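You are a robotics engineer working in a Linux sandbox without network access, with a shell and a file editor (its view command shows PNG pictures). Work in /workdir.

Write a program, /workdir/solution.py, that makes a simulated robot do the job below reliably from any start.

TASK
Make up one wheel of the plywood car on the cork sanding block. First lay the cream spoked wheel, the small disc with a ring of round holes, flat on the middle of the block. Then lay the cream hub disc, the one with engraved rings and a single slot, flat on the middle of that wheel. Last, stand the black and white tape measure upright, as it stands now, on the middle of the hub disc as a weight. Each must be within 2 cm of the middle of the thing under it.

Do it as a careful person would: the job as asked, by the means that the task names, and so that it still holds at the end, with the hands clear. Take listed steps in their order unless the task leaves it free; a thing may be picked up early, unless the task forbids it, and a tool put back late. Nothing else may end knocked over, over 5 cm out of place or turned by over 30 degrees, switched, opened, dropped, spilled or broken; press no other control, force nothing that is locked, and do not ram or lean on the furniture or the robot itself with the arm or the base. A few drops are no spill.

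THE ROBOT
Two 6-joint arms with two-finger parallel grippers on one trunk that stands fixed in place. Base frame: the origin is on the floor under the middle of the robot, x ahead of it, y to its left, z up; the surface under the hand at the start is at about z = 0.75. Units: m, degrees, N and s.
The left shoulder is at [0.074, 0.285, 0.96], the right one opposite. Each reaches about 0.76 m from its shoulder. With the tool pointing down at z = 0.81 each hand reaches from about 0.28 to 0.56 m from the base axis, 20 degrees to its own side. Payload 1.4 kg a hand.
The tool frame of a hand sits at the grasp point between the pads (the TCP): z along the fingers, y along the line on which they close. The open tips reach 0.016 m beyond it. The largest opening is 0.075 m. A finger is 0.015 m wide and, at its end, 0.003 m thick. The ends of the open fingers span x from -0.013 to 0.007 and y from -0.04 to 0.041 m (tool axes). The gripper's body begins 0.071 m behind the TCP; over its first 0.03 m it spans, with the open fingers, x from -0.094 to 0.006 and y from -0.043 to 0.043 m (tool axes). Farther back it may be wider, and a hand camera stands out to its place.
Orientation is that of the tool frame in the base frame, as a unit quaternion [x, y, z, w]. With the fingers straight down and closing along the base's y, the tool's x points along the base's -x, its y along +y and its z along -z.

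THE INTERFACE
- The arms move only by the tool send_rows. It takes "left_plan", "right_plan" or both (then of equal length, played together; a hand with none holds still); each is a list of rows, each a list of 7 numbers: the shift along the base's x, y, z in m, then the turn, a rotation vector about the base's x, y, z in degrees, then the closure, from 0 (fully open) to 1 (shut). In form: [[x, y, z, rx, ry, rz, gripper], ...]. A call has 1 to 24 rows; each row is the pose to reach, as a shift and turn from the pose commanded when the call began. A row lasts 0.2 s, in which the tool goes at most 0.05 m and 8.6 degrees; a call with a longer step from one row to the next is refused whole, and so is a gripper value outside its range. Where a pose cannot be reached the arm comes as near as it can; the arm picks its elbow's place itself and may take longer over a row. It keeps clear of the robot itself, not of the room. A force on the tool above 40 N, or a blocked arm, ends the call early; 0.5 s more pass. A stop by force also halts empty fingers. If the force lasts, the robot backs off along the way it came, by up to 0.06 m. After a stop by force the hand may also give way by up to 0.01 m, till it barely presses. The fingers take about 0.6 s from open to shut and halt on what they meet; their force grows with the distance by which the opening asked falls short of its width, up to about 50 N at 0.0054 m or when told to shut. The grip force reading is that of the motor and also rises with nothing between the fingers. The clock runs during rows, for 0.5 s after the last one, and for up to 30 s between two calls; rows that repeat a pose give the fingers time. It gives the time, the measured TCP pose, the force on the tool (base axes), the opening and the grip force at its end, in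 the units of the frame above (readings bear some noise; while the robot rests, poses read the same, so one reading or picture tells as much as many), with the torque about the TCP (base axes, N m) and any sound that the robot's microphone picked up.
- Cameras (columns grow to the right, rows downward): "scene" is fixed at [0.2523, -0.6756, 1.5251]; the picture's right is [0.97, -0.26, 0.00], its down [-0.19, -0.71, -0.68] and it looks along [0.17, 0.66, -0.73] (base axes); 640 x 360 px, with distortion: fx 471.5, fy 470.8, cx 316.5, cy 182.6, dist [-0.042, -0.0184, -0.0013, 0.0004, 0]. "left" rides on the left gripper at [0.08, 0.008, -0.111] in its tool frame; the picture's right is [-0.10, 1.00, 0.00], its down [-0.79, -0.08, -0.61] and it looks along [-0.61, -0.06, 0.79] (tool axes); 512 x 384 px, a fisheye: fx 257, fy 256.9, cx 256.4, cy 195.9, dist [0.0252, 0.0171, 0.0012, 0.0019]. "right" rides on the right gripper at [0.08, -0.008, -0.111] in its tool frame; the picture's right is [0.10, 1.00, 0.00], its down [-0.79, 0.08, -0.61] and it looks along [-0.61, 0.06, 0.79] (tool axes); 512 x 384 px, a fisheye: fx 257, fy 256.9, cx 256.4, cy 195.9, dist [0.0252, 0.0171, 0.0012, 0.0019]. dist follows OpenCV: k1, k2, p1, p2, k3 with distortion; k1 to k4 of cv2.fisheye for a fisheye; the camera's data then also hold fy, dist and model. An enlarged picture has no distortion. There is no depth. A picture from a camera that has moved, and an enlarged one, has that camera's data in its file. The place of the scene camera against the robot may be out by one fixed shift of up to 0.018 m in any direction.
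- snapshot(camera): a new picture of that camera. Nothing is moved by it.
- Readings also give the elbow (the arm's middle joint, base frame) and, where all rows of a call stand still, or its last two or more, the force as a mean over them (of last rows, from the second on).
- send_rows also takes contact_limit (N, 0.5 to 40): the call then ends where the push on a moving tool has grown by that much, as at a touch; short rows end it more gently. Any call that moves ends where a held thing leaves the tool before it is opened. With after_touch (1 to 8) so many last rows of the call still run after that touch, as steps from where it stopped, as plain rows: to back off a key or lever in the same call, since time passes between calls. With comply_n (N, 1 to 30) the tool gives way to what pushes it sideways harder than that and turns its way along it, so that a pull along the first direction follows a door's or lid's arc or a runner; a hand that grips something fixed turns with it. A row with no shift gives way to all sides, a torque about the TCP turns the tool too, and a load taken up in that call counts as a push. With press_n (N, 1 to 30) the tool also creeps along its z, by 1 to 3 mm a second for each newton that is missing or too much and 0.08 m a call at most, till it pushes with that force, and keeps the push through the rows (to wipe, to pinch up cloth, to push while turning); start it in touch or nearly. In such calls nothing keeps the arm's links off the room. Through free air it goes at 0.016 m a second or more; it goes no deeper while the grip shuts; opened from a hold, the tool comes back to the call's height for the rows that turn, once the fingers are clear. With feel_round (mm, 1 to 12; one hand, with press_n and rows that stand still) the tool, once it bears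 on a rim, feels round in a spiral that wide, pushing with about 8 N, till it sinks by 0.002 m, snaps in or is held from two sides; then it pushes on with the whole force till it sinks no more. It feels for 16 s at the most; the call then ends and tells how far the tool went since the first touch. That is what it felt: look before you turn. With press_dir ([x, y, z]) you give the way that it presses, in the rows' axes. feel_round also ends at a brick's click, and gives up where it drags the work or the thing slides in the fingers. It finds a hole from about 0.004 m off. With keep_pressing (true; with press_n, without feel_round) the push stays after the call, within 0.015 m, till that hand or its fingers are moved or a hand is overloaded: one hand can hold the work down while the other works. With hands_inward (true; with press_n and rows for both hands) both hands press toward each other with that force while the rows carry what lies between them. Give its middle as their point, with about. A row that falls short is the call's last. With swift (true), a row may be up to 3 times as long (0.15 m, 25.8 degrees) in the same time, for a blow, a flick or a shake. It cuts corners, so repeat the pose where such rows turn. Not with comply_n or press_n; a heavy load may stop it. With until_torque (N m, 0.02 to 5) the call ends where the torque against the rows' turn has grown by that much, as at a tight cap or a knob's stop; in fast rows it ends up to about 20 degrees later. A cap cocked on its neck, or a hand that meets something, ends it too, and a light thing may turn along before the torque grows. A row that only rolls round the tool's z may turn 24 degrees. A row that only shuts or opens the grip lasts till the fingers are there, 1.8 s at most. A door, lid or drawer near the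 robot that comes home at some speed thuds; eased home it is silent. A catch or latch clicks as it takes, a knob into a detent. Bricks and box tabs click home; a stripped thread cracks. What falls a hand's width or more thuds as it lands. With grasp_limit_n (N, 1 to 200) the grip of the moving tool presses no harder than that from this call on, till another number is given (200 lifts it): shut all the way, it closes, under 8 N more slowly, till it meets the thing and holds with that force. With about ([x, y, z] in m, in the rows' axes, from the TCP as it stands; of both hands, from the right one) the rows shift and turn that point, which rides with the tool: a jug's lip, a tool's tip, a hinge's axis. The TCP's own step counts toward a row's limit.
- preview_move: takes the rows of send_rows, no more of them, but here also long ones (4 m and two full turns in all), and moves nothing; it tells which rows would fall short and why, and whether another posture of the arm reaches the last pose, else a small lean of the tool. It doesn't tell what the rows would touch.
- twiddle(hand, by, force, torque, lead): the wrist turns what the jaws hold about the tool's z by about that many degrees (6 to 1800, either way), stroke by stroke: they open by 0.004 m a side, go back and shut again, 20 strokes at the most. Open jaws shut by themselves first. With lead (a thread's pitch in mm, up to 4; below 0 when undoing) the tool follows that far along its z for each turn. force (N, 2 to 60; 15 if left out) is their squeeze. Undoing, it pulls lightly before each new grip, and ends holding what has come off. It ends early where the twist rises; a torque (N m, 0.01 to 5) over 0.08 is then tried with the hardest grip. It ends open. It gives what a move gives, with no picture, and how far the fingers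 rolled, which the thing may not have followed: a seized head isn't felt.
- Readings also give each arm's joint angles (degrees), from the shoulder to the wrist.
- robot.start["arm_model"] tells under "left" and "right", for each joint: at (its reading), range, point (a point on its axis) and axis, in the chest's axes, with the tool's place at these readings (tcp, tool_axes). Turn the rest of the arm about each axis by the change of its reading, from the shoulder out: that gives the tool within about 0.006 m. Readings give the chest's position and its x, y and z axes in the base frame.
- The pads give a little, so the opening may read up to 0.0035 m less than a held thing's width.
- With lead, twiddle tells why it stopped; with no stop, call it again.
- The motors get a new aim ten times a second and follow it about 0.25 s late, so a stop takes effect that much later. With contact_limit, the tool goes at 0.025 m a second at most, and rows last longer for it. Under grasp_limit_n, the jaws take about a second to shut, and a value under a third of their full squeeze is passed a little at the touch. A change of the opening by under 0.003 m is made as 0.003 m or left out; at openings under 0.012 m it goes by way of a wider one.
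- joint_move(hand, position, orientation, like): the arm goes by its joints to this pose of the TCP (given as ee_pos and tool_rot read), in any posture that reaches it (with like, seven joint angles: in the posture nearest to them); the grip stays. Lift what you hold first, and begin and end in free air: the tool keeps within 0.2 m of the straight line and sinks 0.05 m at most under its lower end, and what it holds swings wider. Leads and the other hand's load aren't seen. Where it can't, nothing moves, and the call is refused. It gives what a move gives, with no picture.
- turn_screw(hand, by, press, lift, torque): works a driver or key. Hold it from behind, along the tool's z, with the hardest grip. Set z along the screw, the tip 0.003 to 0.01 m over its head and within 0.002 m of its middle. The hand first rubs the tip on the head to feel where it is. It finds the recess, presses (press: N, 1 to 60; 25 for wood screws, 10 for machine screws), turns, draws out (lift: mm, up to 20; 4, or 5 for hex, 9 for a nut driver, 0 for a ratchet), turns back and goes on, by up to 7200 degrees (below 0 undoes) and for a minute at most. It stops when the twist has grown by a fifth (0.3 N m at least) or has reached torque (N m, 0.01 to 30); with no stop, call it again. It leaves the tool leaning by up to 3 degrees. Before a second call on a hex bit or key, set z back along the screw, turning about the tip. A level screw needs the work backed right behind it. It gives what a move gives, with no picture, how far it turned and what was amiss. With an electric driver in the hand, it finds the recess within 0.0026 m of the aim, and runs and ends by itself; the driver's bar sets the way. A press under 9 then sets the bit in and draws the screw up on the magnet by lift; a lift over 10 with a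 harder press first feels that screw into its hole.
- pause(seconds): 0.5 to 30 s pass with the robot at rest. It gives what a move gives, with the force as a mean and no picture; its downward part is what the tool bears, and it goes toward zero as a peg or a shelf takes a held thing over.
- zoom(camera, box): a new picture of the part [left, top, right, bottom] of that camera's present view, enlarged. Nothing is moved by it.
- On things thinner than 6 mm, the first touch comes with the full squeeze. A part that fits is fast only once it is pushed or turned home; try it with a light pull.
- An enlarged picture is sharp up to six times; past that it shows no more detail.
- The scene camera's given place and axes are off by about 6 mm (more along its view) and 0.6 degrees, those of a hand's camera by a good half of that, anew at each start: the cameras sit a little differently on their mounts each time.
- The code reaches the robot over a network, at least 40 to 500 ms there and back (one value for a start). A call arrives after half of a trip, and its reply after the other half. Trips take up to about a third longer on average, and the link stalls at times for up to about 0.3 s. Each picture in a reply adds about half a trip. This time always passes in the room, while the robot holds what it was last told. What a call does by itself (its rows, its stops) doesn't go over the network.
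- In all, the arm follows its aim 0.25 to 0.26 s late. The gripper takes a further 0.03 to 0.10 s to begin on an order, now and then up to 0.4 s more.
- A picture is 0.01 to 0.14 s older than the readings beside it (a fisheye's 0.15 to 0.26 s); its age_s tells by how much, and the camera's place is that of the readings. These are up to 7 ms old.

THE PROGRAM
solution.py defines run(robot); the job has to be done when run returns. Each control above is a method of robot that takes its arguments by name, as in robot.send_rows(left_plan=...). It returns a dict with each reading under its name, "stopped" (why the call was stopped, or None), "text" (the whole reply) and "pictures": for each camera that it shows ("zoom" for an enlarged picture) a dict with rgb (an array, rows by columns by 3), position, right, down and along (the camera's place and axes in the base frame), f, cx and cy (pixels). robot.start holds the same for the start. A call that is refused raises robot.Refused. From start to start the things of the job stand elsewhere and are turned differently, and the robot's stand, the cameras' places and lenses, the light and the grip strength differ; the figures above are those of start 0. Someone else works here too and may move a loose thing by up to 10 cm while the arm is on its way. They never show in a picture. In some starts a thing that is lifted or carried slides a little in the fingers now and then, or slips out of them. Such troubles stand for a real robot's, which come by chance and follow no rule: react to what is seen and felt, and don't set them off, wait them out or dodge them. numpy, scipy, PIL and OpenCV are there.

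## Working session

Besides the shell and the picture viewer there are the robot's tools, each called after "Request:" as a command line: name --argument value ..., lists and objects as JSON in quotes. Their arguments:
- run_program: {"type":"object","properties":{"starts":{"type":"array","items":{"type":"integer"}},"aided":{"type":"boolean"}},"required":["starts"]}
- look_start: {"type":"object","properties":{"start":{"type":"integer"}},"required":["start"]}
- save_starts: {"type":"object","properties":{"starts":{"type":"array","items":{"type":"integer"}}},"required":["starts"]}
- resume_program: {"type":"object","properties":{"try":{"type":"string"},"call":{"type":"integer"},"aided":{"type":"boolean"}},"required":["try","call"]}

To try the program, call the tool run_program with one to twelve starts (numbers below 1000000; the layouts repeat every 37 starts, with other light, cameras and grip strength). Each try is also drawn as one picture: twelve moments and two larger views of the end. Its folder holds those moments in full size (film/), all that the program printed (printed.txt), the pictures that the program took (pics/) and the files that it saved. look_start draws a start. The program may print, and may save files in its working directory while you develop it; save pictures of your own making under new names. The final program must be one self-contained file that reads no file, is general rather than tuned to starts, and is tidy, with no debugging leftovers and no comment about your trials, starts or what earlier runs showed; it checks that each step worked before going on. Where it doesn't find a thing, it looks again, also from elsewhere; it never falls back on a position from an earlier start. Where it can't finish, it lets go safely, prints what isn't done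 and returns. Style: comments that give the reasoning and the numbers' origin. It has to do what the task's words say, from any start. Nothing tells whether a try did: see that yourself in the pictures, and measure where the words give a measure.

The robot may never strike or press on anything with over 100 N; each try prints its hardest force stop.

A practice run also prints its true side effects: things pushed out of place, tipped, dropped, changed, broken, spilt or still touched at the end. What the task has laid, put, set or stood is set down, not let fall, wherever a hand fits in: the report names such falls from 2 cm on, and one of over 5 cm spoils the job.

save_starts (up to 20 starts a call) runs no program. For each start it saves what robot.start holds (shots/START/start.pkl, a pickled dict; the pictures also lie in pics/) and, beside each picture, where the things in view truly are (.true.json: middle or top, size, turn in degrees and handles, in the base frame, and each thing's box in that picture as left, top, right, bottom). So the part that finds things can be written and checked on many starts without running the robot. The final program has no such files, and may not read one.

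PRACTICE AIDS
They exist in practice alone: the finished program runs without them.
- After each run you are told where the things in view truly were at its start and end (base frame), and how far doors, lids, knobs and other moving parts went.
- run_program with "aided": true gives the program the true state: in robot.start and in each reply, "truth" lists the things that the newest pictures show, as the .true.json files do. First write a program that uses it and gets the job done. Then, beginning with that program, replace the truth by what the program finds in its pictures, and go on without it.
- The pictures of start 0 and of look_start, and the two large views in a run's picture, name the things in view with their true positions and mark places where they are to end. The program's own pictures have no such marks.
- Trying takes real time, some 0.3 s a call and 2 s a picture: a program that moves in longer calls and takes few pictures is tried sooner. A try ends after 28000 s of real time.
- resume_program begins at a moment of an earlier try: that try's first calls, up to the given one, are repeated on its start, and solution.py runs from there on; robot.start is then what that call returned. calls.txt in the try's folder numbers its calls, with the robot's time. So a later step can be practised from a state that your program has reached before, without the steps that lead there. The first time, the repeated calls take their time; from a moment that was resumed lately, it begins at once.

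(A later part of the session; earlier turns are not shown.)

```bash
cd /workdir && cat src/b_vis.py
```

```text
# ---------------------------------------------------------------------------- pictures


def camera_axes(picture):
    axes = np.array([picture["right"], picture["down"], picture["along"]], float).T
    return Rotation.from_matrix(axes).as_matrix()


class View:
    """A picture with its camera. A hand's view follows that arm's calibration as it improves."""

    def __init__(self, picture, arm=None):
        self.picture, self.arm = picture, arm
        self.rgb = np.asarray(picture["rgb"], np.float32)[..., :3]
        self.focal = np.array([picture["f"], picture.get("fy", picture["f"])], float)
        self.centre = np.array([picture["cx"], picture["cy"]], float)
        if arm:
            self.q, self.width, self.mount = arm.q.copy(), arm.width, arm.mounted(picture)

    def camera(self):
        if not self.arm:
            return np.array(self.picture["position"], float), camera_axes(self.picture)
        place, rot = self.arm.cameras(self.q[None], self.mount[0][None], self.mount[1][None])
        return place[0], rot[0]

    def lens(self, points):
        """Pixels of points in the camera's frame, by OpenCV's lens models."""
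        x, y, z = np.moveaxis(points, -1, 0)
        model, k = self.picture.get("model"), self.picture.get("dist")
        if model == "fisheye":
            r = np.hypot(x, y) + 1e-12
            angle = np.minimum(np.arctan2(r, z), 1.5)
            scale = angle * np.polyval([k[3], k[2], k[1], k[0], 1], angle ** 2) / r
            x, y = x * scale, y * scale
        else:
            x, y = x / np.maximum(z, 1e-6), y / np.maximum(z, 1e-6)
            if k is not None:
                r2 = np.minimum(x * x + y * y, 1.5)  # the polynomial folds back beyond the picture
                scale = np.polyval([k[4], k[1], k[0], 1], r2)
                x, y = (x * scale + 2 * k[2] * x * y + k[3] * (r2 + 2 * x * x),
                        y * scale + 2 * k[3] * x * y + k[2] * (r2 + 2 * y * y))
        return np.stack([x, y], -1) * self.focal + self.centre

    def pixels(self, points):
        place, rot = self.camera()
        return self.lens((points - place) @ rot)

    def open_part(self):
        """1 where the picture shows the room, 0 at its border and on the hand's own gripper."""
        mask = np.zeros(self.rgb.shape[:2], np.float32)
        mask[2:-2, 2:-2] = 1
        if self.picture.get("model") == "fisheye":
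            rows, columns = np.indices(mask.shape)
            mask[np.hypot(columns - self.centre[0], rows - self.centre[1]) > 1.08 * self.focal[0]] = 0
        if self.arm:
            place, rot = self.mount
            for part in gripper_parts(self.width, margin=0.003):
                pixels = self.lens((part - place - self.arm.errors[12:]) @ rot)
                cv2.fillConvexPoly(mask, cv2.convexHull(pixels.astype(np.int32)), 0)
        return mask


def sample(image, pixels):
    return ndimage.map_coordinates(image, [pixels[..., 1], pixels[..., 0]], order=1, mode="nearest")


def circle(normal, count):
    """Unit vectors round a normal."""
    a = unit(np.cross(normal, [0.0, 1.0, 0.0]))
    angles = np.linspace(0, 2 * np.pi, count, endpoint=False)[:, None]
    return np.cos(angles) * a + np.sin(angles) * np.cross(normal, a)


def blueness(rgb):
    """About 0.3 to 0.9 on the mat, 0 on what is cream, white or black, -0.3 on cork."""
    return (rgb[..., 2] - rgb[..., 0]) / (rgb[..., 2] + rgb[..., 0] + 20)


def creaminess(rgb):
    """Brightness less colour, so that a disc in shadow still stands out from the lit mat."""
    return np.maximum(rgb.min(-1) - 0.4 * np.abs(rgb[..., 2] - rgb[..., 0]), 0)


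class Plan:
    """A picture redrawn on a level square, a millimetre to the pixel; columns run along x."""

    STEP = 0.001

    def __init__(self, view, centre, half):
        self.eye, rot = view.camera()
        self.corner = np.asarray(centre) - [half, half, 0]
        steps = np.arange(0, 2 * half, self.STEP)
        points = self.corner + np.stack(np.broadcast_arrays(steps, steps[:, None], 0), -1)
        pixels = view.lens((points - self.eye) @ rot).astype(np.float32)
        shrink = self.STEP * view.focal[0] / np.linalg.norm(centre - self.eye)
        rgb = cv2.GaussianBlur(view.rgb, (0, 0), max(0.3, 0.4 * shrink))
        self.rgb = cv2.remap(rgb, pixels, None, cv2.INTER_LINEAR, borderMode=cv2.BORDER_REPLICATE)
        self.known = cv2.remap(view.open_part(), pixels, None, cv2.INTER_NEAREST)

    def pixels(self, points):
        """Where the camera's rays through these points meet the square."""
        rays = points - self.eye
        hits = self.eye + rays * ((self.corner[2] - self.eye[2]) / rays[..., 2:])
        return (hits - self.corner)[..., :2] / self.STEP

    def peaks(self, score, least, reach, count):
        """The best local maxima of a score within reach of the middle, with their pixels."""
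        rows, columns = np.nonzero((score > least) & (score == cv2.dilate(score, np.ones((21, 21)))))
        near = np.hypot(rows - len(score) / 2, columns - len(score) / 2) < reach / self.STEP
        best = sorted(zip(rows[near], columns[near]), key=lambda at: -score[at])[:count]
        return [(self.corner + np.array([at[1], at[0], 0]) * self.STEP, at) for at in best]


# -- the discs

Disc = namedtuple("Disc", "name point normal view middle facing")  # the last two: camera frame


def round_spots(view, centre, reach, count=5):
    """Bright round spots of about a disc's size at the centre's height, with their radii."""
    plan = Plan(view, centre, reach + 0.02)
    cream = cv2.GaussianBlur(creaminess(plan.rgb), (0, 0), 1.0)
    slopes = np.array(np.gradient(cream))
    slopes *= plan.known / (np.hypot(*slopes) + 3)  # only a slope's direction counts, above noise
    offsets = np.mgrid[-20:21, -20:21].astype(np.float32)
    distance = np.hypot(*offsets) + 1e-6
    radii = np.arange(13, 18.1, 0.7)  # in mm; an uncalibrated view's scale is up to 15 % out
    votes = []
    for radius in radii:
        ring = np.exp(-((distance - radius) / 0.9) ** 2)
        kernels = -offsets / distance * ring / ring.sum()
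        votes.append(sum(cv2.filter2D(slope, -1, kernel) for slope, kernel in zip(slopes, kernels)))
    votes = np.array(votes)
    return [(point, radii[votes[:, at[0], at[1]].argmax()] * plan.STEP)
            for point, at in plan.peaks(votes.max(0), 0.35, reach, count)]


def fit_rim(view, cream, middle, normal, radius):
    """Middle and normal (camera frame) of a disc's top face from its outline, and the share
    of the rim that bears them out."""
    first, tilts = normal, circle(normal, 4)[:2]
    for reach in (0.14, 0.1, 0.06, 0.05):  # of the radius; the wheel's holes end at 0.83
        scale = view.focal[0] / np.linalg.norm(middle)  # pixels a metre at the disc
        spokes = circle(normal, 180)
        radii = radius + np.linspace(-1, 1, 61) * max(reach * radius, 3 / scale)
        profiles = sample(cream, view.lens(middle + radii[:, None] * spokes[:, None]))
        fall = np.maximum(-np.gradient(profiles, axis=1), 0)
        # The rim is the first strong fall from the inside; beyond it may lie another disc.
        strong = fall > 0.4 * fall.max(1, keepdims=True)
        runs = np.cumsum(strong & ~np.c_[np.zeros(len(strong), bool), strong[:, :-1]], axis=1)
        fall = fall * (strong & (runs == 1))
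        found = fall.sum(1) > 0.12 * np.median(profiles.max(1))
        if found.sum() < len(spokes) / 3:
            return middle, normal, 0.0
        rays = middle + ((fall @ radii)[found] / fall.sum(1)[found])[:, None] * spokes[found]

        def misfit(x):
            n = unit(first + x[3:] @ tilts)
            hits = rays * ((x[:3] @ n) / (rays @ n))[:, None]
            return np.r_[(np.linalg.norm(hits - x[:3], axis=1) - radius) * scale, x[3:] * 3]

        fit = least_squares(misfit, np.r_[middle, tilts @ normal], loss="cauchy",
                            f_scale=max(0.3, 0.1 * reach * radius * scale),
                            x_scale=[1, 1, 1, 10, 10])
        middle, normal = fit.x[:3], unit(first + fit.x[3:] @ tilts)
    return middle, normal, np.sum(np.abs(fit.fun[:-2]) < max(0.5, 1.2e-4 * scale)) / len(spokes)


def read_disc(view, point, seeming_radius):
    """The disc at a round spot of an enlarged picture, or None where it is something else."""
    place, rot = view.camera()
    cream = cv2.GaussianBlur(creaminess(view.rgb), (0, 0), 0.8)
    radius = RADIUS[WHEEL]
    middle = (point - place) @ rot * radius / seeming_radius
    middle, facing, support = fit_rim(view, cream, middle, UP @ rot, radius)
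    if support < 0.55:
        return None
    spokes = circle(facing, 72)
    face, ring, core = (sample(cream, view.lens(middle + share * radius * spokes))
                        for share in (0.9, 0.65, 0.05))
    # The wheel's six holes lie at 0.65 of its radius, where the hub is whole; both are open
    # in the middle. The face by the rim gives the brightness to compare with.
    ring = ring / (face + 5)
    holes = 2 * np.abs(np.fft.rfft(ring)[6]) / len(ring)
    if np.median(face) < 40 or core.mean() > 0.8 * np.median(face):
        return None
    if holes > 0.25:
        name = WHEEL
    elif holes < 0.12 and ring.mean() > 0.75:
        name = HUB
    else:
        return None
    middle = middle * RADIUS[name] / radius
    return Disc(name, place + rot @ middle, rot @ facing, view, middle, facing)


# -- the fingertips


def tip_rays(view):
    """The camera's place, its rays to the near corners of the two pads and those corners
    (tool frame), or None unless both stand against the mat."""
    red, _, blue = np.moveaxis(cv2.GaussianBlur(view.rgb, (0, 0), 0.8), -1, 0)
    place, rot = view.mount
    corners = np.array([PAD_CORNER * [1, side, 1] + [0, side * view.width / 2, 0] for side in (-1, 1)])
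    rays = []
    for corner in corners:
        # Up and inward in the picture, the pad's corner is the finger's farthest point.
        guess, onward = view.lens((corner + [[0, 0, 0], [0.001, -0.001 * np.sign(corner[1]), 0]] - place) @ rot)
        way = unit(onward - guess)
        reach = 0.012 * view.focal[0] / np.linalg.norm(corner - place)  # 4 times the mount's error
        offsets = np.arange(-reach, reach, 0.25)
        pixels = guess + offsets[:, None, None] * way + offsets[:, None] * [-way[1], way[0]]
        blues = sample(blue - red, pixels)
        labels, _ = ndimage.label(blues < (np.percentile(blues, 3) + np.median(blues)) / 2)
        sizes = np.bincount(labels.ravel())
        sizes[0] = 0
        along, across = np.nonzero(labels == sizes.argmax())
        if np.median(blues) < 60 or not 0.01 < len(along) / labels.size < 0.45:
            return None
        end = along >= along.max() - 2
        pixel = pixels[along[end], across[end]].mean(0)
        if np.linalg.norm(pixel - guess) > 0.8 * reach:
            return None
        rays.append(unit(rot @ np.r_[(pixel - view.centre) / view.focal, 1]))
    return place, np.array(rays), corners
```

```bash
cd /workdir && cat src/c_arm.py
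```

```text
# ---------------------------------------------------------------------------- an arm


class Arm:
    """One arm: its kinematics, its calibration, and moves to true poses."""

    JOINTS = [0, 1, 3, 4, 5, 6]  # the third of the seven readings is a dummy
    # How far each joint at least trails its command through friction (three quarters of
    # the usual lag, so that adding it never overshoots).
    LAG = np.radians([0.14, 0.6, 0.3, 0.22, 0.1, 0.15])
    # Expected size of the errors: joint zeros (mostly at the wrist), a shift of the whole
    # arm, and the turn and shift of the camera on its mount.
    SPREAD = np.r_[np.radians([0.7, 0.7, 0.7, 4, 4, 4]), [0.007] * 3,
                   np.radians([0.4] * 3), [0.003] * 3]

    def __init__(self, robot, side):
        self.robot, self.side = robot, side
        start = robot.start
        model, chest = start["arm_model"][side], np.array(start["chest position"])
        self.q_model = np.radians(model["at"])[self.JOINTS]
        self.pivots = np.array(model["point"])[self.JOINTS] + chest
        self.axes = unit(np.array(model["axis"])[self.JOINTS])
        self.tcp = np.array(model["tcp"]) + chest
        self.tool = Rotation.from_matrix(np.array(model["tool_axes"]).T).as_matrix()
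        # Keep 3 degrees off the joints' ends, and the elbow bent: a straight arm is unsteady.
        self.limits = np.radians(np.array(model["range"])[self.JOINTS] + [3, -3])
        self.limits[2, 0] = np.radians(28)
        self.neutral = self.q_model * [0, 1, 1, 1, 1, 0]
        self.errors = np.zeros(len(self.SPREAD))
        self.sightings, self.tip_rays = [], None
        self.gap = OPENING
        self.note(start)
        self.q_aim = self.q.copy()

    # -- kinematics

    def chain(self, q):
        """TCP, tool axes, Jacobian and joint places for rows of joint angles."""
        rot, shift = np.tile(np.eye(3), (len(q), 1, 1)), np.zeros((len(q), 3))
        axes, pivots = [], []
        for axis, pivot, angle in zip(self.axes, self.pivots, (q - self.q_model).T):
            axes.append(rot @ axis)
            pivots.append(rot @ pivot + shift)
            rot = rot @ Rotation.from_rotvec(np.outer(angle, axis)).as_matrix()
            shift = pivots[-1] - rot @ pivot
        point = rot @ self.tcp + shift
        axes, pivots = np.stack(axes, 1), np.stack(pivots, 1)
        jacobian = np.concatenate([np.cross(axes, point[:, None] - pivots), axes], 2)
        return point, rot @ self.tool, jacobian.transpose(0, 2, 1), pivots

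    def true_chain(self, q, errors=None):
        """The same with the calibration; it leaves the TCP's start place nearly as read."""
        errors = self.errors if errors is None else errors
        point, rot, jacobian, pivots = self.chain(np.vstack([q, self.q_model]) + errors[:6])
        shift = errors[6:9] + self.tcp - point[-1]
        return point[:-1] + shift, rot[:-1], jacobian[:-1], pivots[:-1] + shift

    def solve(self, points, rots, chain, seed=None):
        """Joint angles for rows of poses, and which are reached. Place goes before turn."""
        q = np.tile(self.neutral if seed is None else seed, (len(points), 1))
        low, high = self.limits.T if seed is None else (seed - 0.1, seed + 0.1)
        weights = np.array([1, 1, 1, 0.05, 0.05, 0.05])
        for _ in range(40):
            point, rot, jacobian, _ = chain(q)
            turn = Rotation.from_matrix(rots @ rot.transpose(0, 2, 1)).as_rotvec()
            miss, jacobian = np.c_[points - point, turn] * weights, jacobian * weights[:, None]
            if np.abs(miss).max() < 1e-6:
                break
            push = np.einsum("nij,ni->nj", jacobian, miss)
            free = ~(((q <= low) & (push < 0)) | ((q >= high) & (push > 0)))
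            jacobian = jacobian * free[:, None]
            normal = jacobian.transpose(0, 2, 1) @ jacobian + 2e-5 * np.eye(6)
            step = np.linalg.solve(normal, (push * free)[..., None])[..., 0]
            step /= np.maximum(1, np.abs(step).max(1, keepdims=True) / 0.3)
            q = np.clip(q + step, low, high)
        return q, np.abs(miss).max(1) < 1e-4

    def joints_for(self, poses):
        points, yaws, leans = (np.array(column, float) for column in zip(*poses))
        return self.solve(points, tool_axes(yaws, leans), self.true_chain)

    def frame(self):
        """The true TCP and tool axes."""
        point, rot, _, _ = self.true_chain(self.q[None])
        return point[0], rot[0]

    def pose(self):
        point, rot = self.frame()
        yaw = np.degrees(np.arctan2(-rot[0, 1], rot[1, 1]))
        return Pose(point, yaw, np.degrees(np.arctan2(rot[:, 2] @ heading(yaw), -rot[2, 2])))

    def note(self, reply):
        """Take in the readings; the pose is read more finely than the joint angles are."""
        self.reply = reply
        rot = Rotation.from_quat(reply[self.side + "_tool_rot"]).as_matrix()
        seed = np.radians(reply[self.side + "_joint angles"])[self.JOINTS]
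        point = np.array(reply[self.side + "_ee_pos"])
        self.q = self.solve(point[None], rot[None], self.chain, seed)[0][0]
        self.width = reply[self.side + "_gripper_width"]

    # -- calibration

    def mounted(self, picture):
        """The picture's camera in the tool frame, as read."""
        point, rot, _, _ = self.chain(self.q[None])
        return rot[0].T @ (picture["position"] - point[0]), rot[0].T @ camera_axes(picture)

    def cameras(self, q, places, rots, errors=None):
        """True places and axes of the camera for rows of joint angles and read mounts."""
        errors = self.errors if errors is None else errors
        point, rot, _, _ = self.true_chain(q, errors)
        mount = Rotation.from_rotvec(errors[9:12]).as_matrix()
        return point + turned(rot, places + errors[12:15]), rot @ mount @ rots

    def calibrate(self):
        """Fit the errors so that the discs seen lie level, each at its height and in one
        place, and so that the fingertips are where the camera sees them."""
        spots = sorted({s.spot for s in self.sightings})
        if spots:
            q, places, rots, middles, normals, heights, blur, spot = (
                np.array(column) for column in zip(*self.sightings))
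            member = np.equal.outer(spot, spots).astype(float)

        def misfit(scaled):
            errors, parts = scaled * self.SPREAD, [scaled]
            if self.tip_rays is not None:
                place, rays, corners = self.tip_rays
                rays = Rotation.from_rotvec(errors[9:12]).apply(rays)
                parts.append(np.cross(corners - place - errors[12:15], rays).ravel() / 1e-4)
            if spots:
                place, rot = self.cameras(q, places, rots, errors)
                seen = place + turned(rot, middles)
                means = member.T @ seen / member.sum(0)[:, None]
                # The joints' play leaves some 0.6 mm that no calibration takes up.
                parts += [(seen - member @ means)[:, :2].ravel() / 6e-4,
                          (seen[:, 2] - heights) / 6e-4,
                          (turned(rot, normals)[:, :2] / blur[:, None]).ravel()]
            return np.concatenate(parts)

        fit = least_squares(misfit, self.errors / self.SPREAD, loss="soft_l1", f_scale=3)
        self.errors = fit.x * self.SPREAD

    # -- moves

    def play(self, aims, rest=1):
        """Send the arm through rows of joint angles, as shifts and turns of the tool."""
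        path = [self.q_aim]
        for aim in aims:
            point, rot, _, _ = self.chain(np.array([path[-1], aim]))
            turn = np.degrees(Rotation.from_matrix(rot[1] @ rot[0].T).magnitude())
            # A row may go 0.05 m and 8.6 degrees; leave room for the curve between two aims.
            count = int(max(np.linalg.norm(point[1] - point[0]) / 0.042, turn / 7)) + 1
            path += list(np.linspace(path[-1], aim, count + 1)[1:])
        path += [path[-1]] * rest
        for first in range(0, len(path) - 1, 20):  # 20 rows keep a call's turn under 180 degrees
            part = np.array(path[first:first + 21])
            point, rot, _, _ = self.chain(part)
            turns = Rotation.from_matrix(rot[1:] @ rot[0].T).as_rotvec(degrees=True)
            rows = np.c_[point[1:] - point[0], turns, np.full(len(turns), 1 - self.gap / OPENING)]
            self.note(self.robot.send_rows(**{self.side + "_plan": rows.tolist()}))
            if self.reply["stopped"]:
                self.q_aim = self.q.copy()  # after a stop the command lies about at the tool
                raise Trouble(f"the {self.side} arm {self.reply['stopped']}")
            self.q_aim = part[-1]

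    def glide(self, *poses, speed=0.15):
        """Go along straight lines through the poses, leading each joint by its lag."""
        steps, last = [], self.pose()
        for pose in poses:
            turn = np.hypot(pose.yaw - last.yaw, pose.lean - last.lean)
            count = int(max(np.linalg.norm(pose.point - last.point) / (0.2 * speed), turn / 6)) + 1
            steps += [Pose(*(a + (b - a) * share for a, b in zip(last, pose)))
                      for share in np.linspace(0, 1, count + 1)[1:]]
            last = pose
        q = self.joints_for(steps)[0]
        change = np.diff(np.vstack([self.q, q]), axis=0)
        lead = self.LAG * np.clip(change / np.radians(0.1), -1, 1)
        self.play(q + lead)
        return q[-1]

    def settle(self, pose, within=0.001, speed=0.15):
        """Go there, then work off what friction has left, joint by joint."""
        goal = self.glide(pose, speed=speed)
        point, rot, _, _ = self.true_chain(goal[None])
        for _ in range(6):
            now, axes = self.frame()
            turn = np.degrees(Rotation.from_matrix(axes @ rot[0].T).magnitude())
            if np.linalg.norm(now - point[0]) < within and turn < 500 * within:  # 0.5 degrees a mm
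                break
            miss = goal - self.q
            way = np.sign(miss)
            pushed = goal + way * np.maximum(way * (self.q_aim - self.q), self.LAG)
            self.play([np.where(np.abs(miss) > np.radians(0.04), pushed, self.q_aim)])

    def sink(self, depth):
        """Put the command lower by that much; on a surface each mm presses with about 0.5 N."""
        point, rot, _, _ = self.true_chain(self.q_aim[None])
        depths = np.linspace(0, depth, int(abs(depth) / 0.004) + 2)[1:]
        points = point - np.outer(depths, UP)
        self.play(self.solve(points, np.repeat(rot, len(points), 0), self.true_chain, self.q_aim)[0])

    def jaws(self, gap):
        self.gap = gap
        self.play([self.q_aim], rest=2)


Sighting = namedtuple("Sighting", "q place rot middle normal height blur spot")
```

```bash
cd /workdir && cat tmp/x1.py; cat dev/logwrap.py; cat dev/mont.py
```

```text
def zoom(robot, arm, points, margin=8):
    v = View(robot.start["pictures"][arm.side], arm); v.mount = arm.mount0
    px = v.pixels(np.array(points)); lo, hi = px.min(0) - margin, px.max(0) + margin
    c, half = (lo + hi) / 2, max(43, (hi - lo).max() / 2)
    c = np.clip(c, half, np.array([512, 384]) - half)
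    box = [int(round(x)) for x in np.r_[c - half, c + half]]
    return View(robot.zoom(camera=arm.side, box=box)["pictures"]["zoom"], arm)
def crude(view, P, r):
    place, rot = view.camera(); n = rot.T @ UP
    w = view.rgb.min(2); m = (w > 0.7 * np.percentile(w, 99.5)).astype(np.uint8)
    cs, _ = cv2.findContours(m, cv2.RETR_EXTERNAL, cv2.CHAIN_APPROX_NONE); best = None
    for c in cs:
        if cv2.contourArea(c) < 800: continue
        d = np.c_[(c[:, 0] - view.centre) / view.focal, np.ones(len(c))]
        X = d * ((P[2] - place[2]) / (d @ n))[:, None]; mid = X.mean(0); rr = np.linalg.norm(X - mid, axis=1)
        s = rr.std() / rr.mean() + abs(rr.mean() / r - 1) * 0.3 + 2*apart(place + rot @ mid, P)
        if best is None or s < best[0]: best = (s, mid * r / rr.mean())
    return fit_rim(view, best[1], n, r)
def sight(robot, arm, name, P, add=True, rng=0.03):
    v = zoom(robot, arm, P + rng * circle(UP, 8))
    mid, n, ok = crude(v, P, RADIUS[name])
    if add and ok > 0.6:
        arm.sightings.append(Sighting(v.q, *v.mount, mid, n, P[2], np.radians(0.12), name)); arm.calibrate()
    place, rot = v.camera(); W = place + rot @ mid; p, R = arm.frame()
    print(f"  see {name} ok {ok:.2f}", W * 1000, "tilt", np.degrees(rot @ n)[:2], "tool", R.T @ (W - p) * 1000, "tips over table", [round(1000*((p + R @ [TIP_X, s * arm.width / 2, TIP_Z] - W) @ (rot @ n) + PLY), 2) for s in (-1, 1)], "w", arm.width)
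    return W
def tips(robot, arm):
    p, R = arm.frame()
    v = zoom(robot, arm, [p + R @ [TIP_X, s * 0.047, TIP_Z] for s in (-1, 1)])
    t = tip_rays(v)
    if t is not None:
        arm.tip_rays = t; arm.calibrate()
    print("tips", t is not None, arm.errors[12:] * 1000)
def pinch_pose(W, yaw, lean, back, lift=0.0):
    R = tool_axes(yaw, lean); corner = np.r_[W[:2], W[2] - PLY + lift] - back * heading(yaw)
    return Pose(corner - R @ [TIP_X, 0, TIP_Z], yaw, lean)
def rep(arm, pose, tag):
    q = arm.pose(); print(tag, "miss", (q.point - pose.point) * 1000, round(q.yaw - pose.yaw, 2), round(q.lean - pose.lean, 2), "t", arm.reply["time_s"], "F", arm.reply[arm.side + "_ft_force"])
def setup(robot):
    arms = {s: Arm(robot, s) for s in ("left", "right")}
    for s, a in arms.items(): a.mount0 = a.mounted(robot.start["pictures"][s])
    T = {t["name"]: np.array(t["centre"]) for t in robot.start["truth"]}
    return arms, T


# ==== DEV ONLY
import pickle as _pickle, traceback as _tb, contextlib as _cl
class _Log:
    def __init__(s, robot):
        s._r = robot; s.start = robot.start; s.Refused = robot.Refused; s.log = [("start", {}, robot.start)]
    def __getattr__(s, n):
        f = getattr(s._r, n)
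        def g(**k):
            r = f(**k); s.log.append((n, k, r)); return r
        return g
_run = run
def run(robot):
    np.set_printoptions(precision=2, suppress=True, linewidth=200, legacy="1.25")
    L = _Log(robot)
    with open("out.txt", "w") as o, _cl.redirect_stdout(o):
        try:
            _run(L)
        except Exception:
            print("CRASH", _tb.format_exc())
        finally:
            _pickle.dump(L.log, open("log.pkl", "wb"))
import cv2,sys,numpy as np
def mont(files,out,cols=4,h=400,labels=True):
    ims=[]
    for f in files:
        im=cv2.imread(f) if isinstance(f,str) else f
        s=h/max(im.shape[:2]); im=cv2.resize(im,None,fx=s,fy=s,interpolation=cv2.INTER_AREA if s<1 else cv2.INTER_CUBIC)
        c=np.zeros((h,h,3),np.uint8); c[:im.shape[0],:im.shape[1]]=im[:h,:h]
        if isinstance(f,str) and labels: cv2.putText(c,f.split('/')[-1][:-4],(3,14),0,0.5,(0,255,255),1)
        ims.append(c)
    while len(ims)%cols: ims.append(np.zeros((h,h,3),np.uint8))
    cv2.imwrite(out,np.vstack([np.hstack(ims[i:i+cols]) for i in range(0,len(ims),cols)]))
if __name__=='__main__':
    mont(sys.argv[4:],sys.argv[1],int(sys.argv[2]),int(sys.argv[3]))
```

```bash
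cd /workdir && cat tmp/x2.py; cat tmp/t4.py; cat tmp/tab.py; cat tmp/ov.py; python tmp/tab.py | head -45; python -c "
import json;d=json.load(open('shots/0/pics/000_scene.true.json'))
print(json.dumps(d,indent=0)[:3000])"
```

```text
def run(robot):
    arms, T = setup(robot); a = arms["right"]
    arms["left"].glide(Pose(np.array([0.27, 0.42, 0.95]), 20, 0))
    a.glide(Pose(np.array([0.40, -0.3, 0.92]), 0, 0)); tips(robot, a)
    W = np.r_[T[WHEEL][:2], 0.753]
    a.glide(pinch_pose(W, -20, 5, 0.005, 0.09)); W = sight(robot, a, WHEEL, W, rng=0.05)
    for lean, back in [(0, 0.0055), (0, 0.001), (0, 0.009), (0, -0.002), (0, 0.012), (12, 0.003), (25, 0.0025), (25, 0.0), (25, 0.005)]:
        print("=== lean", lean, "back", back)
        W[2] = 0.753
        a.gap = 0.046
        P = pinch_pose(W, -20, lean, back, 0.03); a.glide(P); W = sight(robot, a, WHEEL, W)
        P = pinch_pose(W, -20, lean, back, 0.008); a.settle(P, speed=0.05); rep(a, P, "low")
        P = pinch_pose(W, -20, lean, back, 0.0); a.glide(P, speed=0.015); rep(a, P, "touch")
        a.sink(0.007); rep(a, P, "sunk"); sight(robot, a, WHEEL, W, add=False)
        a.jaws(0.0); print("  grip", a.width, a.reply["right_grip_force"])
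        try:
            a.glide(P._replace(point=P.point + 0.015 * UP), speed=0.04)
            sight(robot, a, WHEEL, W + 0.015 * UP, add=False)
            a.settle(P._replace(point=P.point + 0.001 * UP), speed=0.03); rep(a, P, "down")
        except Trouble as e: print("TROUBLE", e)
        a.jaws(0.046); a.glide(P._replace(point=P.point + 0.03 * UP))
    print(np.degrees(a.errors[:6]), a.errors[6:9] * 1000)
import sys,pickle,numpy as np,cv2,time; sys.path.insert(0,'dev')
import core as S
np.set_printoptions(precision=2,suppress=True,linewidth=200,legacy='1.25')
for run in sys.argv[1:]:
    L=pickle.load(open(f'runs/{run}/log.pkl','rb'))
    class R: start=L[0][2]
    a=S.Arm(R,'right'); k=0
    for n,kw,r in L:
        if 'right_ee_pos' in r: a.note(r)
        if n=='zoom':
            k+=1; v=S.View(r['pictures']['zoom'],a); t=S.tip_rays(v); o=f'{k} w {a.width*1000:.1f} '
            if t is not None:
                pl,rays,c=t; P=pl+rays*((0.016-pl[2])/rays[:,2])[:,None]; o+=f'sep {1000*np.linalg.norm(P[0]-P[1]):.2f} mid {P.mean(0)*1000} '
                if k==1: a.tip_rays=t; a.calibrate()
            if k>1:
                p,Rt=a.frame(); c=p+Rt@[0,0,0.013]; held=a.width<0.032
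                if not held: c[2]=0.753
                t0=time.time(); sp=S.round_spots(v,c,0.05); d=[S.read_disc(v,*s) for s in sp]; 
                o+=f'spots {len(sp)} '
                for x in d:
                    if x:
                        o+=f'{x.name} {x.point*1000} {np.degrees(x.normal[:2])} tool {Rt.T@(x.point-p)*1000} over {[round(1000*((p+Rt@[0.006,s*a.width/2,0.016]-x.point)@x.normal+0.003),2) for s in (-1,1)]}'
                        if k in(2,3): a.sightings.append(S.Sighting(v.q,*v.mount,x.middle,x.facing,0.753,np.radians(0.12),'a')); a.calibrate()
            print(o)
            if k>15 and '25' in run: break
import json,pickle,numpy as np,os
for i in sorted(map(int,os.listdir('shots'))):
    T={}
    for c in ['scene','left','right']:
        for t in json.load(open(f'shots/{i}/pics/000_{c}.true.json'))['things']:
            T.setdefault(t['name'],t)
    s=pickle.load(open(f'shots/{i}/start.pkl','rb'))
    o=f'{i:2d} '
    for n in ['spoked wheel','hub disc','sanding block','tape measure']:
        t=T.get(n)
        o+= (f"{n[:3]} {t['centre'][0]:.3f} {t['centre'][1]:6.3f} {t['yaw']:4.0f} | " if t else n[:3]+' none | ')
    o+=f"z {T['sanding block']['foot_top_z']} L{np.round(s['left_ee_pos'],2)} R{np.round(s['right_ee_pos'],2)} cam{np.round(s['pictures']['scene']['position'],2)} f{s['pictures']['scene']['f']:.0f} ch{s['chest position']}"
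    print(o)
    if i<6: print('    ',[T[n]['size'] for n in ['spoked wheel','hub disc','sanding block','tape measure']])
import sys,pickle,numpy as np,cv2; sys.path.insert(0,'.'); sys.path.insert(0,'dev')
import solution as S
from mont import mont
ims=[]
L=pickle.load(open('runs/006_start4/log.pkl','rb'))
class R: start=L[0][2]
for side in('left','right'):
    a=S.Arm(R,side); v=S.View(R.start['pictures'][side],a); pl,rot=v.mount
    if side=='right': pl=pl+[-0.003,0,0.004]
    im=cv2.resize(v.picture['rgb'][...,::-1],None,fx=2,fy=2,interpolation=cv2.INTER_CUBIC); im=(255*(im/255.)**0.6).astype('uint8')
    for s in(-1,1):
        for z,x0,t in [(0.016,-0.006,0.003),(-0.007,-0.031,0.009),(-0.031,-0.057,0.022),(-0.04,-0.094,0.026),(-0.052,-0.094,0.026)]:
            P=np.array([[0.006,0,z],[0.006,t,z],[x0,t,z],[x0,0,z]]); P[:,1]=s*(P[:,1]+0.0375)
            cv2.polylines(im,[np.int32(v.lens((P-pl)@rot)*2)],True,(0,255,255),1)
    P=np.array([[0.006,y,-0.052] for y in np.linspace(-0.06,0.06,9)]); cv2.polylines(im,[np.int32(v.lens((P-pl)@rot)*2)],False,(0,0,255),1)
    P=np.array([[-0.094,y,-0.04] for y in np.linspace(-0.06,0.06,9)]); cv2.polylines(im,[np.int32(v.lens((P-pl)@rot)*2)],False,(0,255,0),1)
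    ims.append(im[250:,100:930])
cv2.imwrite('tmp/a.png',np.hstack(ims))
 0 spo 0.540 -0.309  173 | hub 0.488 -0.092   38 | san 0.428 -0.167   -4 | tap 0.489  0.024    0 | z [0.75, 0.78] L[0.27 0.03 0.98] R[ 0.21 -0.51  0.97] cam[ 0.25 -0.68  1.53] f472 ch[0.0001, 0.0001, 0.96]
     [[0.031, 0.031, 0.003], [0.03, 0.03, 0.003], [0.11, 0.062, 0.03], [0.072, 0.032, 0.067]]
 1 spo 0.427 -0.158 -141 | hub 0.496 -0.055 -172 | san 0.366 -0.044 -167 | tap 0.368  0.058    0 | z [0.75, 0.78] L[0.33 0.06 0.94] R[ 0.37 -0.26  0.94] cam[0.57 0.48 1.25] f472 ch[-0.0002, -0.0001, 0.9601]
     [[0.031, 0.031, 0.003], [0.03, 0.03, 0.003], [0.11, 0.062, 0.03], [0.072, 0.032, 0.067]]
 2 spo 0.554 -0.076  -92 | hub 0.483  0.017  109 | san 0.403 -0.003  106 | tap 0.428  0.107    0 | z [0.75, 0.78] L[0.31 0.13 0.97] R[ 0.31 -0.13  0.98] cam[ 0.32 -0.6   1.29] f472 ch[0.0001, -0.0, 0.96]
     [[0.031, 0.031, 0.003], [0.03, 0.03, 0.003], [0.11, 0.062, 0.03], [0.072, 0.032, 0.067]]
 3 spo 0.527 -0.075  174 | hub 0.564 -0.051   23 | san 0.430 -0.107   22 | tap 0.554  0.155    0 | z [0.75, 0.78] L[0.32 0.1  0.94] R[ 0.35 -0.17  0.94] cam[ 0.83 -0.1   1.43] f428 ch[0.0, -0.0001, 0.96]
     [[0.031, 0.031, 0.003], [0.03, 0.03, 0.003], [0.11, 0.062, 0.03], [0.072, 0.032, 0.067]]
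 4 spo 0.386 -0.152  -30 | hub 0.481 -0.012   34 | san 0.383 -0.037   37 | tap 0.398  0.055    0 | z [0.75, 0.78] L[0.32 0.07 0.94] R[ 0.28 -0.17  1.01] cam[ 0.71 -0.37  1.36] f472 ch[0.0001, -0.0002, 0.96]
     [[0.031, 0.031, 0.003], [0.03, 0.03, 0.003], [0.11, 0.062, 0.03], [0.072, 0.032, 0.067]]
 5 spo 0.529 -0.196   83 | hub 0.491 -0.148   35 | san 0.377 -0.076 -126 | tap 0.396  0.211    0 | z [0.75, 0.78] L[0.27 0.06 0.97] R[ 0.39 -0.27  0.94] cam[ 0.81 -0.03  1.51] f433 ch[-0.0, 0.0002, 0.9599]
     [[0.031, 0.031, 0.003], [0.03, 0.03, 0.003], [0.11, 0.062, 0.03], [0.072, 0.032, 0.067]]
 6 spo 0.575 -0.230  -36 | hub 0.447  0.036 -132 | san 0.416 -0.069 -124 | tap 0.382  0.160    0 | z [0.75, 0.78] L[0.31 0.11 0.98] R[ 0.31 -0.54  0.94] cam[ 0.3  -0.71  1.59] f472 ch[-0.0, -0.0, 0.9601]
 7 spo 0.491 -0.239   75 | hub 0.486 -0.069 -117 | san 0.369 -0.165  -33 | tap 0.450  0.069    0 | z [0.75, 0.78] L[0.27 0.03 0.94] R[ 0.31 -0.24  0.99] cam[0.68 0.75 1.54] f472 ch[0.0, -0.0001, 0.96]
 8 spo 0.474 -0.002   38 | hub 0.496 -0.100   47 | san 0.362  0.044 -117 | tap 0.372  0.196    0 | z [0.75, 0.78] L[0.29 0.16 1.  ] R[ 0.31 -0.12  0.99] cam[ 0.82 -0.33  1.3 ] f425 ch[0.0001, 0.0002, 0.96]
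 9 spo 0.525 -0.227  -23 | hub 0.468  0.001   13 | san 0.364 -0.107  -21 | tap 0.446  0.180    0 | z [0.75, 0.78] L[0.31 0.13 1.  ] R[ 0.31 -0.55  0.94] cam[ 0.72 -0.56  1.54] f441 ch[0.0001, -0.0001, 0.96]
10 spo 0.417 -0.259   99 | hub 0.512 -0.034   85 | san 0.395 -0.029 -135 | tap 0.376  0.135    0 | z [0.75, 0.78] L[0.27 0.06 1.  ] R[ 0.36 -0.23  0.97] cam[0.75 0.05 1.51] f470 ch[-0.0, -0.0, 0.96]
11 spo 0.459 -0.100 -155 | hub 0.465 -0.052   32 | san 0.377 -0.097   72 | tap 0.413  0.237    0 | z [0.75, 0.78] L[0.35 0.18 0.94] R[ 0.26 -0.46  0.98] cam[0.69 0.18 1.57] f466 ch[0.0001, 0.0002, 0.96]
12 spo 0.399 -0.341  -41 | hub 0.515 -0.159  -65 | san 0.367 -0.144  138 | tap 0.400 -0.001    0 | z [0.75, 0.78] L[0.27 0.01 0.94] R[ 0.3  -0.3   0.98] cam[ 0.68 -0.44  1.47] f423 ch[0.0, -0.0, 0.9598]
13 spo 0.392 -0.198   99 | hub 0.500 -0.025   74 | san 0.360 -0.046 -111 | tap 0.361  0.131    0 | z [0.75, 0.78] L[0.31 0.13 1.01] R[ 0.34 -0.2   0.96] cam[0.73 0.33 1.37] f472 ch[-0.0001, 0.0, 0.9602]
14 spo 0.499 -0.056   -8 | hub 0.473  0.012 -150 | san 0.380 -0.095  155 | tap 0.487  0.282    0 | z [0.75, 0.78] L[0.39 0.25 0.94] R[ 0.37 -0.15  0.94] cam[0.78 0.19 1.46] f411 ch[0.0001, -0.0002, 0.96]
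15 spo 0.375 -0.069  121 | hub 0.506 -0.013   -3 | san 0.374  0.064 -147 | tap 0.468  0.230    0 | z [0.75, 0.78] L[0.33 0.22 0.94] R[ 0.32 -0.1   0.94] cam[0.65 0.47 1.39] f472 ch[-0.0, 0.0, 0.9599]
16 spo 0.472 -0.124   98 | hub 0.443  0.123  -88 | san 0.367  0.005 -174 | tap 0.374  0.249    0 | z [0.75, 0.78] L[0.34 0.19 0.97] R[ 0.36 -0.48  0.93] cam[ 0.77 -0.24  1.57] f457 ch[-0.0, -0.0, 0.9601]
17 spo 0.393 -0.039  -94 | hub 0.484  0.050 -158 | san 0.402  0.061  158 | tap 0.365  0.189    0 | z [0.75, 0.78] L[0.35 0.26 0.94] R[ 0.29 -0.43  1.  ] cam[0.66 0.21 1.55] f472 ch[0.0, 0.0001, 0.9599]
18 spo 0.500 -0.234   60 | hub 0.546 -0.169  -51 | san 0.386 -0.084  -51 | tap 0.374  0.018    0 | z [0.75, 0.78] L[0.27 0.02 0.97] R[ 0.29 -0.26  0.94] cam[0.75 0.12 1.47] f472 ch[-0.0, -0.0001, 0.9601]
19 spo 0.536 -0.087  -30 | hub 0.469 -0.037 -175 | san 0.369 -0.056  -63 | tap 0.418  0.086    0 | z [0.75, 0.78] L[0.37 0.14 0.94] R[ 0.36 -0.16  0.94] cam[ 0.78 -0.4   1.32] f444 ch[-0.0, 0.0001, 0.9599]
20 spo 0.401 -0.189   63 | hub 0.526 -0.189  119 | san 0.401 -0.091 -128 | tap 0.447  0.057    0 | z [0.75, 0.78] L[0.33 0.06 0.94] R[ 0.32 -0.24  0.98] cam[ 0.81 -0.32  1.4 ] f411 ch[0.0001, 0.0001, 0.9599]
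21 spo 0.524 -0.027  150 | hub 0.519  0.077  -95 | san 0.424 -0.014   77 | tap 0.377  0.280    0 | z [0.75, 0.78] L[0.32 0.22 0.98] R[ 0.32 -0.09  0.94] cam[0.44 1.01 1.48] f472 ch[0.0, 0.0001, 0.9599]
22 spo 0.516 -0.204  -53 | hub 0.480 -0.021  -89 | san 0.367 -0.132   63 | tap 0.373  0.192    0 | z [0.75, 0.78] L[0.26 0.08 1.  ] R[ 0.25 -0.48  1.  ] cam[ 0.62 -0.7   1.46] f462 ch[0.0002, 0.0002, 0.9601]
23 spo 0.535 -0.077 -102 | hub 0.486 -0.125  -54 | san 0.395 -0.014   52 | tap 0.441  0.212    0 | z [0.75, 0.78] L[0.36 0.16 0.94] R[ 0.26 -0.46  1.  ] cam[ 0.82 -0.59  1.36] f472 ch[0.0, -0.0001, 0.9599]
24 spo 0.426 -0.104  -43 | hub 0.526 -0.078 -167 | san 0.415 -0.018  -93 | tap 0.418  0.250    0 | z [0.75, 0.78] L[0.34 0.2  0.98] R[ 0.31 -0.13  1.  ] cam[0.6  0.42 1.5 ] f454 ch[-0.0001, 0.0001, 0.9601]
25 spo 0.413 -0.216  -20 | hub 0.471 -0.009   82 | san 0.382 -0.098  -97 | tap 0.436  0.047    0 | z [0.75, 0.78] L[0.33 0.06 0.94] R[ 0.29 -0.16  1.  ] cam[ 0.46 -0.77  1.67] f472 ch[-0.0, -0.0001, 0.9601]
26 spo 0.384 -0.127  135 | hub 0.502 -0.043   80 | san 0.369 -0.007   12 | tap 0.431  0.100    0 | z [0.75, 0.78] L[0.31 0.12 0.97] R[ 0.34 -0.2   0.94] cam[ 0.68 -0.4   1.37] f472 ch[-0.0001, 0.0001, 0.96]
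27 spo 0.419 -0.281 -132 | hub 0.518 -0.055  174 | san 0.434 -0.117  -90 | tap 0.369  0.081    0 | z [0.75, 0.78] L[0.32 0.09 0.94] R[ 0.32 -0.28  1.03] cam[ 0.52 -0.7   1.28] f434 ch[0.0, 0.0002, 0.9599]
28 spo 0.501 -0.093  135 | hub 0.402 -0.001   98 | san 0.373  0.095 -167 | tap 0.490  0.254    0 | z [0.75, 0.78] L[0.36 0.24 0.98] R[ 0.36 -0.48  0.94] cam[ 0.69 -0.7   1.4 ] f472 ch[-0.0001, -0.0001, 0.96]
29 spo 0.509 -0.077  -63 | hub 0.531 -0.147  -38 | san 0.409 -0.045 -130 | tap 0.428  0.047    0 | z [0.75, 0.78] L[0.32 0.08 0.94] R[ 0.34 -0.19  0.94] cam[0.43 0.49 1.36] f472 ch[-0.0, 0.0001, 0.96]
30 spo 0.522 -0.254  147 | hub 0.489  0.016  121 | san 0.404 -0.013  -83 | tap 0.379  0.222    0 | z [0.75, 0.78] L[0.35 0.19 0.94] R[ 0.26 -0.47  0.96] cam[ 0.28 -0.79  1.88] f472 ch[-0.0001, 0.0, 0.96]
31 spo 0.370 -0.297 -143 | hub 0.491 -0.197  -66 | san 0.389 -0.028 -135 | tap 0.449  0.185    0 | z [0.75, 0.78] L[0.33 0.06 0.94] R[ 0.31 -0.25  0.94] cam[ 0.8  -0.15  1.49] f436 ch[-0.0, -0.0001, 0.9597]
32 spo 0.412 -0.184 -165 | hub 0.480  0.019   53 | san 0.394  0.013  -87 | tap 0.502  0.231    0 | z [0.75, 0.78] L[0.37 0.14 0.94] R[ 0.37 -0.14  0.94] cam[ 0.69 -0.5   1.28] f448 ch[-0.0, 0.0, 0.96]
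33 spo 0.560 -0.156  177 | hub 0.507 -0.118  -26 | san 0.369 -0.062  -49 | tap 0.444  0.039    0 | z [0.75, 0.78] L[0.32 0.09 0.94] R[ 0.33 -0.21  0.94] cam[ 0.81 -0.17  1.46] f390 ch[0.0001, 0.0, 0.96]
34 spo 0.437 -0.096  -43 | hub 0.529 -0.033 -138 | san 0.388  0.003  158 | tap 0.423  0.182    0 | z [0.75, 0.78] L[0.29 0.17 1.  ] R[ 0.33 -0.51  0.94] cam[ 0.73 -0.69  1.38] f472 ch[-0.0, 0.0, 0.9602]
35 spo 0.500  0.039   -8 | hub 0.504  0.072 -180 | san 0.368 -0.025 -120 | tap 0.366  0.240    0 | z [0.75, 0.78] L[0.34 0.19 0.94] R[ 0.27 -0.05  1.  ] cam[ 0.73 -0.37  1.26] f472 ch[0.0002, 0.0001, 0.96]
36 spo 0.372 -0.261  -81 | hub 0.465 -0.022   39 | san 0.370 -0.074   54 | tap 0.383  0.103    0 | z [0.75, 0.78] L[0.32 0.11 0.97] R[ 0.3  -0.15  1.  ] cam[ 0.73 -0.13  1.48] f456 ch[0.0001, -0.0001, 0.96]
37 spo 0.540 -0.309  173 | hub 0.488 -0.092   38 | san 0.428 -0.167   -4 | tap 0.489  0.024    0 | z [0.75, 0.78] L[0.32 0.07 0.94] R[ 0.38 -0.35  0.94] cam[ 0.74 -0.56  1.39] f403 ch[0.0001, -0.0, 0.96]
38 spo 0.427 -0.158 -141 | hub 0.496 -0.055 -172 | san 0.366 -0.044 -167 | tap 0.368  0.058    0 | z [0.75, 0.78] L[0.27 0.05 0.99] R[ 0.3  -0.14  0.97] cam[0.3  0.49 1.34] f472 ch[0.0001, -0.0001, 0.96]
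{
"time_s": 0.0,
"things": [
{
"name": "spoked wheel",
"centre": [
0.54,
-0.309,
0.751
],
"size": [
0.031,
0.031,
0.003
],
"yaw": 173.0,
"tilt": 0,
"foot_top_z": [
0.75,
0.753
],
"box": [
414,
295,
432,
311
]
},
{
"name": "sanding block",
"centre": [
0.428,
-0.167,
0.765
],
"size": [
0.11,
0.062,
0.03
],
"yaw": -4.0,
"tilt": 0,
"foot_top_z": [
0.75,
0.78
],
"box": [
311,
229,
373,
271
]
},
{
"name": "hub disc",
"centre": [
0.488,
-0.092,
0.751
],
"size": [
0.03,
0.03,
0.003
],
"yaw": 38.0,
"tilt": 0,
"foot_top_z": [
0.75,
0.753
],
"box": [
351,
212,
366,
224
]
},
{
"name": "tape measure",
"centre": [
0.489,
0.024,
0.783
],
"size": [
0.072,
0.032,
0.067
],
"yaw": 0.0,
"tilt": 1,
"foot_top_z": [
0.75,
0.817
],
"box": [
327,
154,
361,
187
]
},
{
"name": "side panel",
"centre": [
0.635,
0.04,
0.807
],
"size": [
0.155,
0.037,
0.003
],
"yaw": 18.0,
"tilt": 19,
"foot_top_z": [
0.8,
0.815
],
"box": [
374,
131,
434,
164
]
},
{
"name": "dashboard",
"centre": [
0.616,
-0.009,
0.751
],
"size": [
0.043,
0.019,
0.003
],
"yaw": -109.0,
"tilt": 0,
"foot_top_z": [
0.75,
0.753
],
"box": [
397,
172,
406,
187
]
},
{
"name": "windscreen frame",
"centre": [
0.635,
0.068,
0.789
],
"size": [
0.072,
0.039,
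0.003
],
"yaw": 108.0,
"tilt": 77,
"foot_top_z": [
0.75,
0.828
],
"box": [
390,
135,
412,
145
]
},
{
"name": "side panel",
"centre": [
0.63,
0.056,
0.757
],
"size": [
0.155,
0.037,
0.003
],
"yaw": 18.0,
"tilt": 19,
"foot_top_z": [
0.75,
0.765
],
"box": [
368,
143,
425,
176
]
},
{
"name": "steering wheel",
"centre": [
0.638,
0.054,
0.771
],
"size": [
0.016,
0.016,
0.003
],
"yaw": 108.0,
"tilt": 90,
"foot_top_z": [
0.761,
0.782
]
},
{
"name": "display base",
"centre": [
0.555,
-0.655,
0.756
],
"size": [
0.19,
0.09,
0.012
],
"yaw": -90.0,
"tilt": 0,
"foot_top_z": [
0.75,
0.762
]
},
{
"name": "console rib",
"centre": [
0.64,
-0.01,
0.751
],
"size": [
0.052,
0.029,
0.003
],
"yaw": -99.0,
"tilt": 0,
"foot_top_z": [
0.75,
0.753
],
"box": [
403,
169,
417,
187
]
},
{
"name": "wing mirror",
"centre": [
0.616,
0.139,
0.751
],
"size": [
0.015,
0.013,
0.003
],
"yaw": 40.0,
"tilt": 0,
"foot_top_z": [
0.75,
0.753
],
"box": [
376,
134,
383,
139
]
},
{
"name": "bulkhead",
"centre": [
0.658,
0.048,
0.78
],
"size": [
0.056,
0.022,
0.003
],
"yaw": 108.0,
"tilt": 90,
"foot_top_z": [
0.749,
0.81
],
"box": [
406,
140,
418,
159
]
}
]
}
```

View /workdir/start0/pics/000_scene.png

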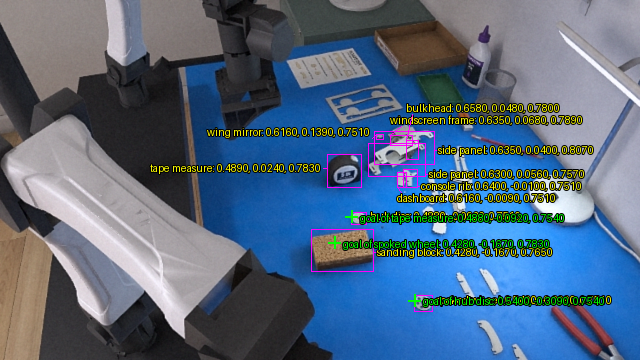

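```bash
cd /workdir && python - <<'E'
import pickle,cv2,numpy as np
ims=[]
for i in [1,2,3,4,7,8,13,17,21,29,30,35]:
    s=pickle.load(open(f'shots/{i}/start.pkl','rb'))
    im=s['pictures']['scene']['rgb'][...,::-1].copy()
    cv2.putText(im,str(i),(3,14),0,0.5,(0,255,255),1)
    ims.append(im)
cv2.imwrite('tmp/a.png',np.vstack([np.hstack(ims[i:i+3]) for i in range(0,12,3)]))
E
```

```text
(no output)
```

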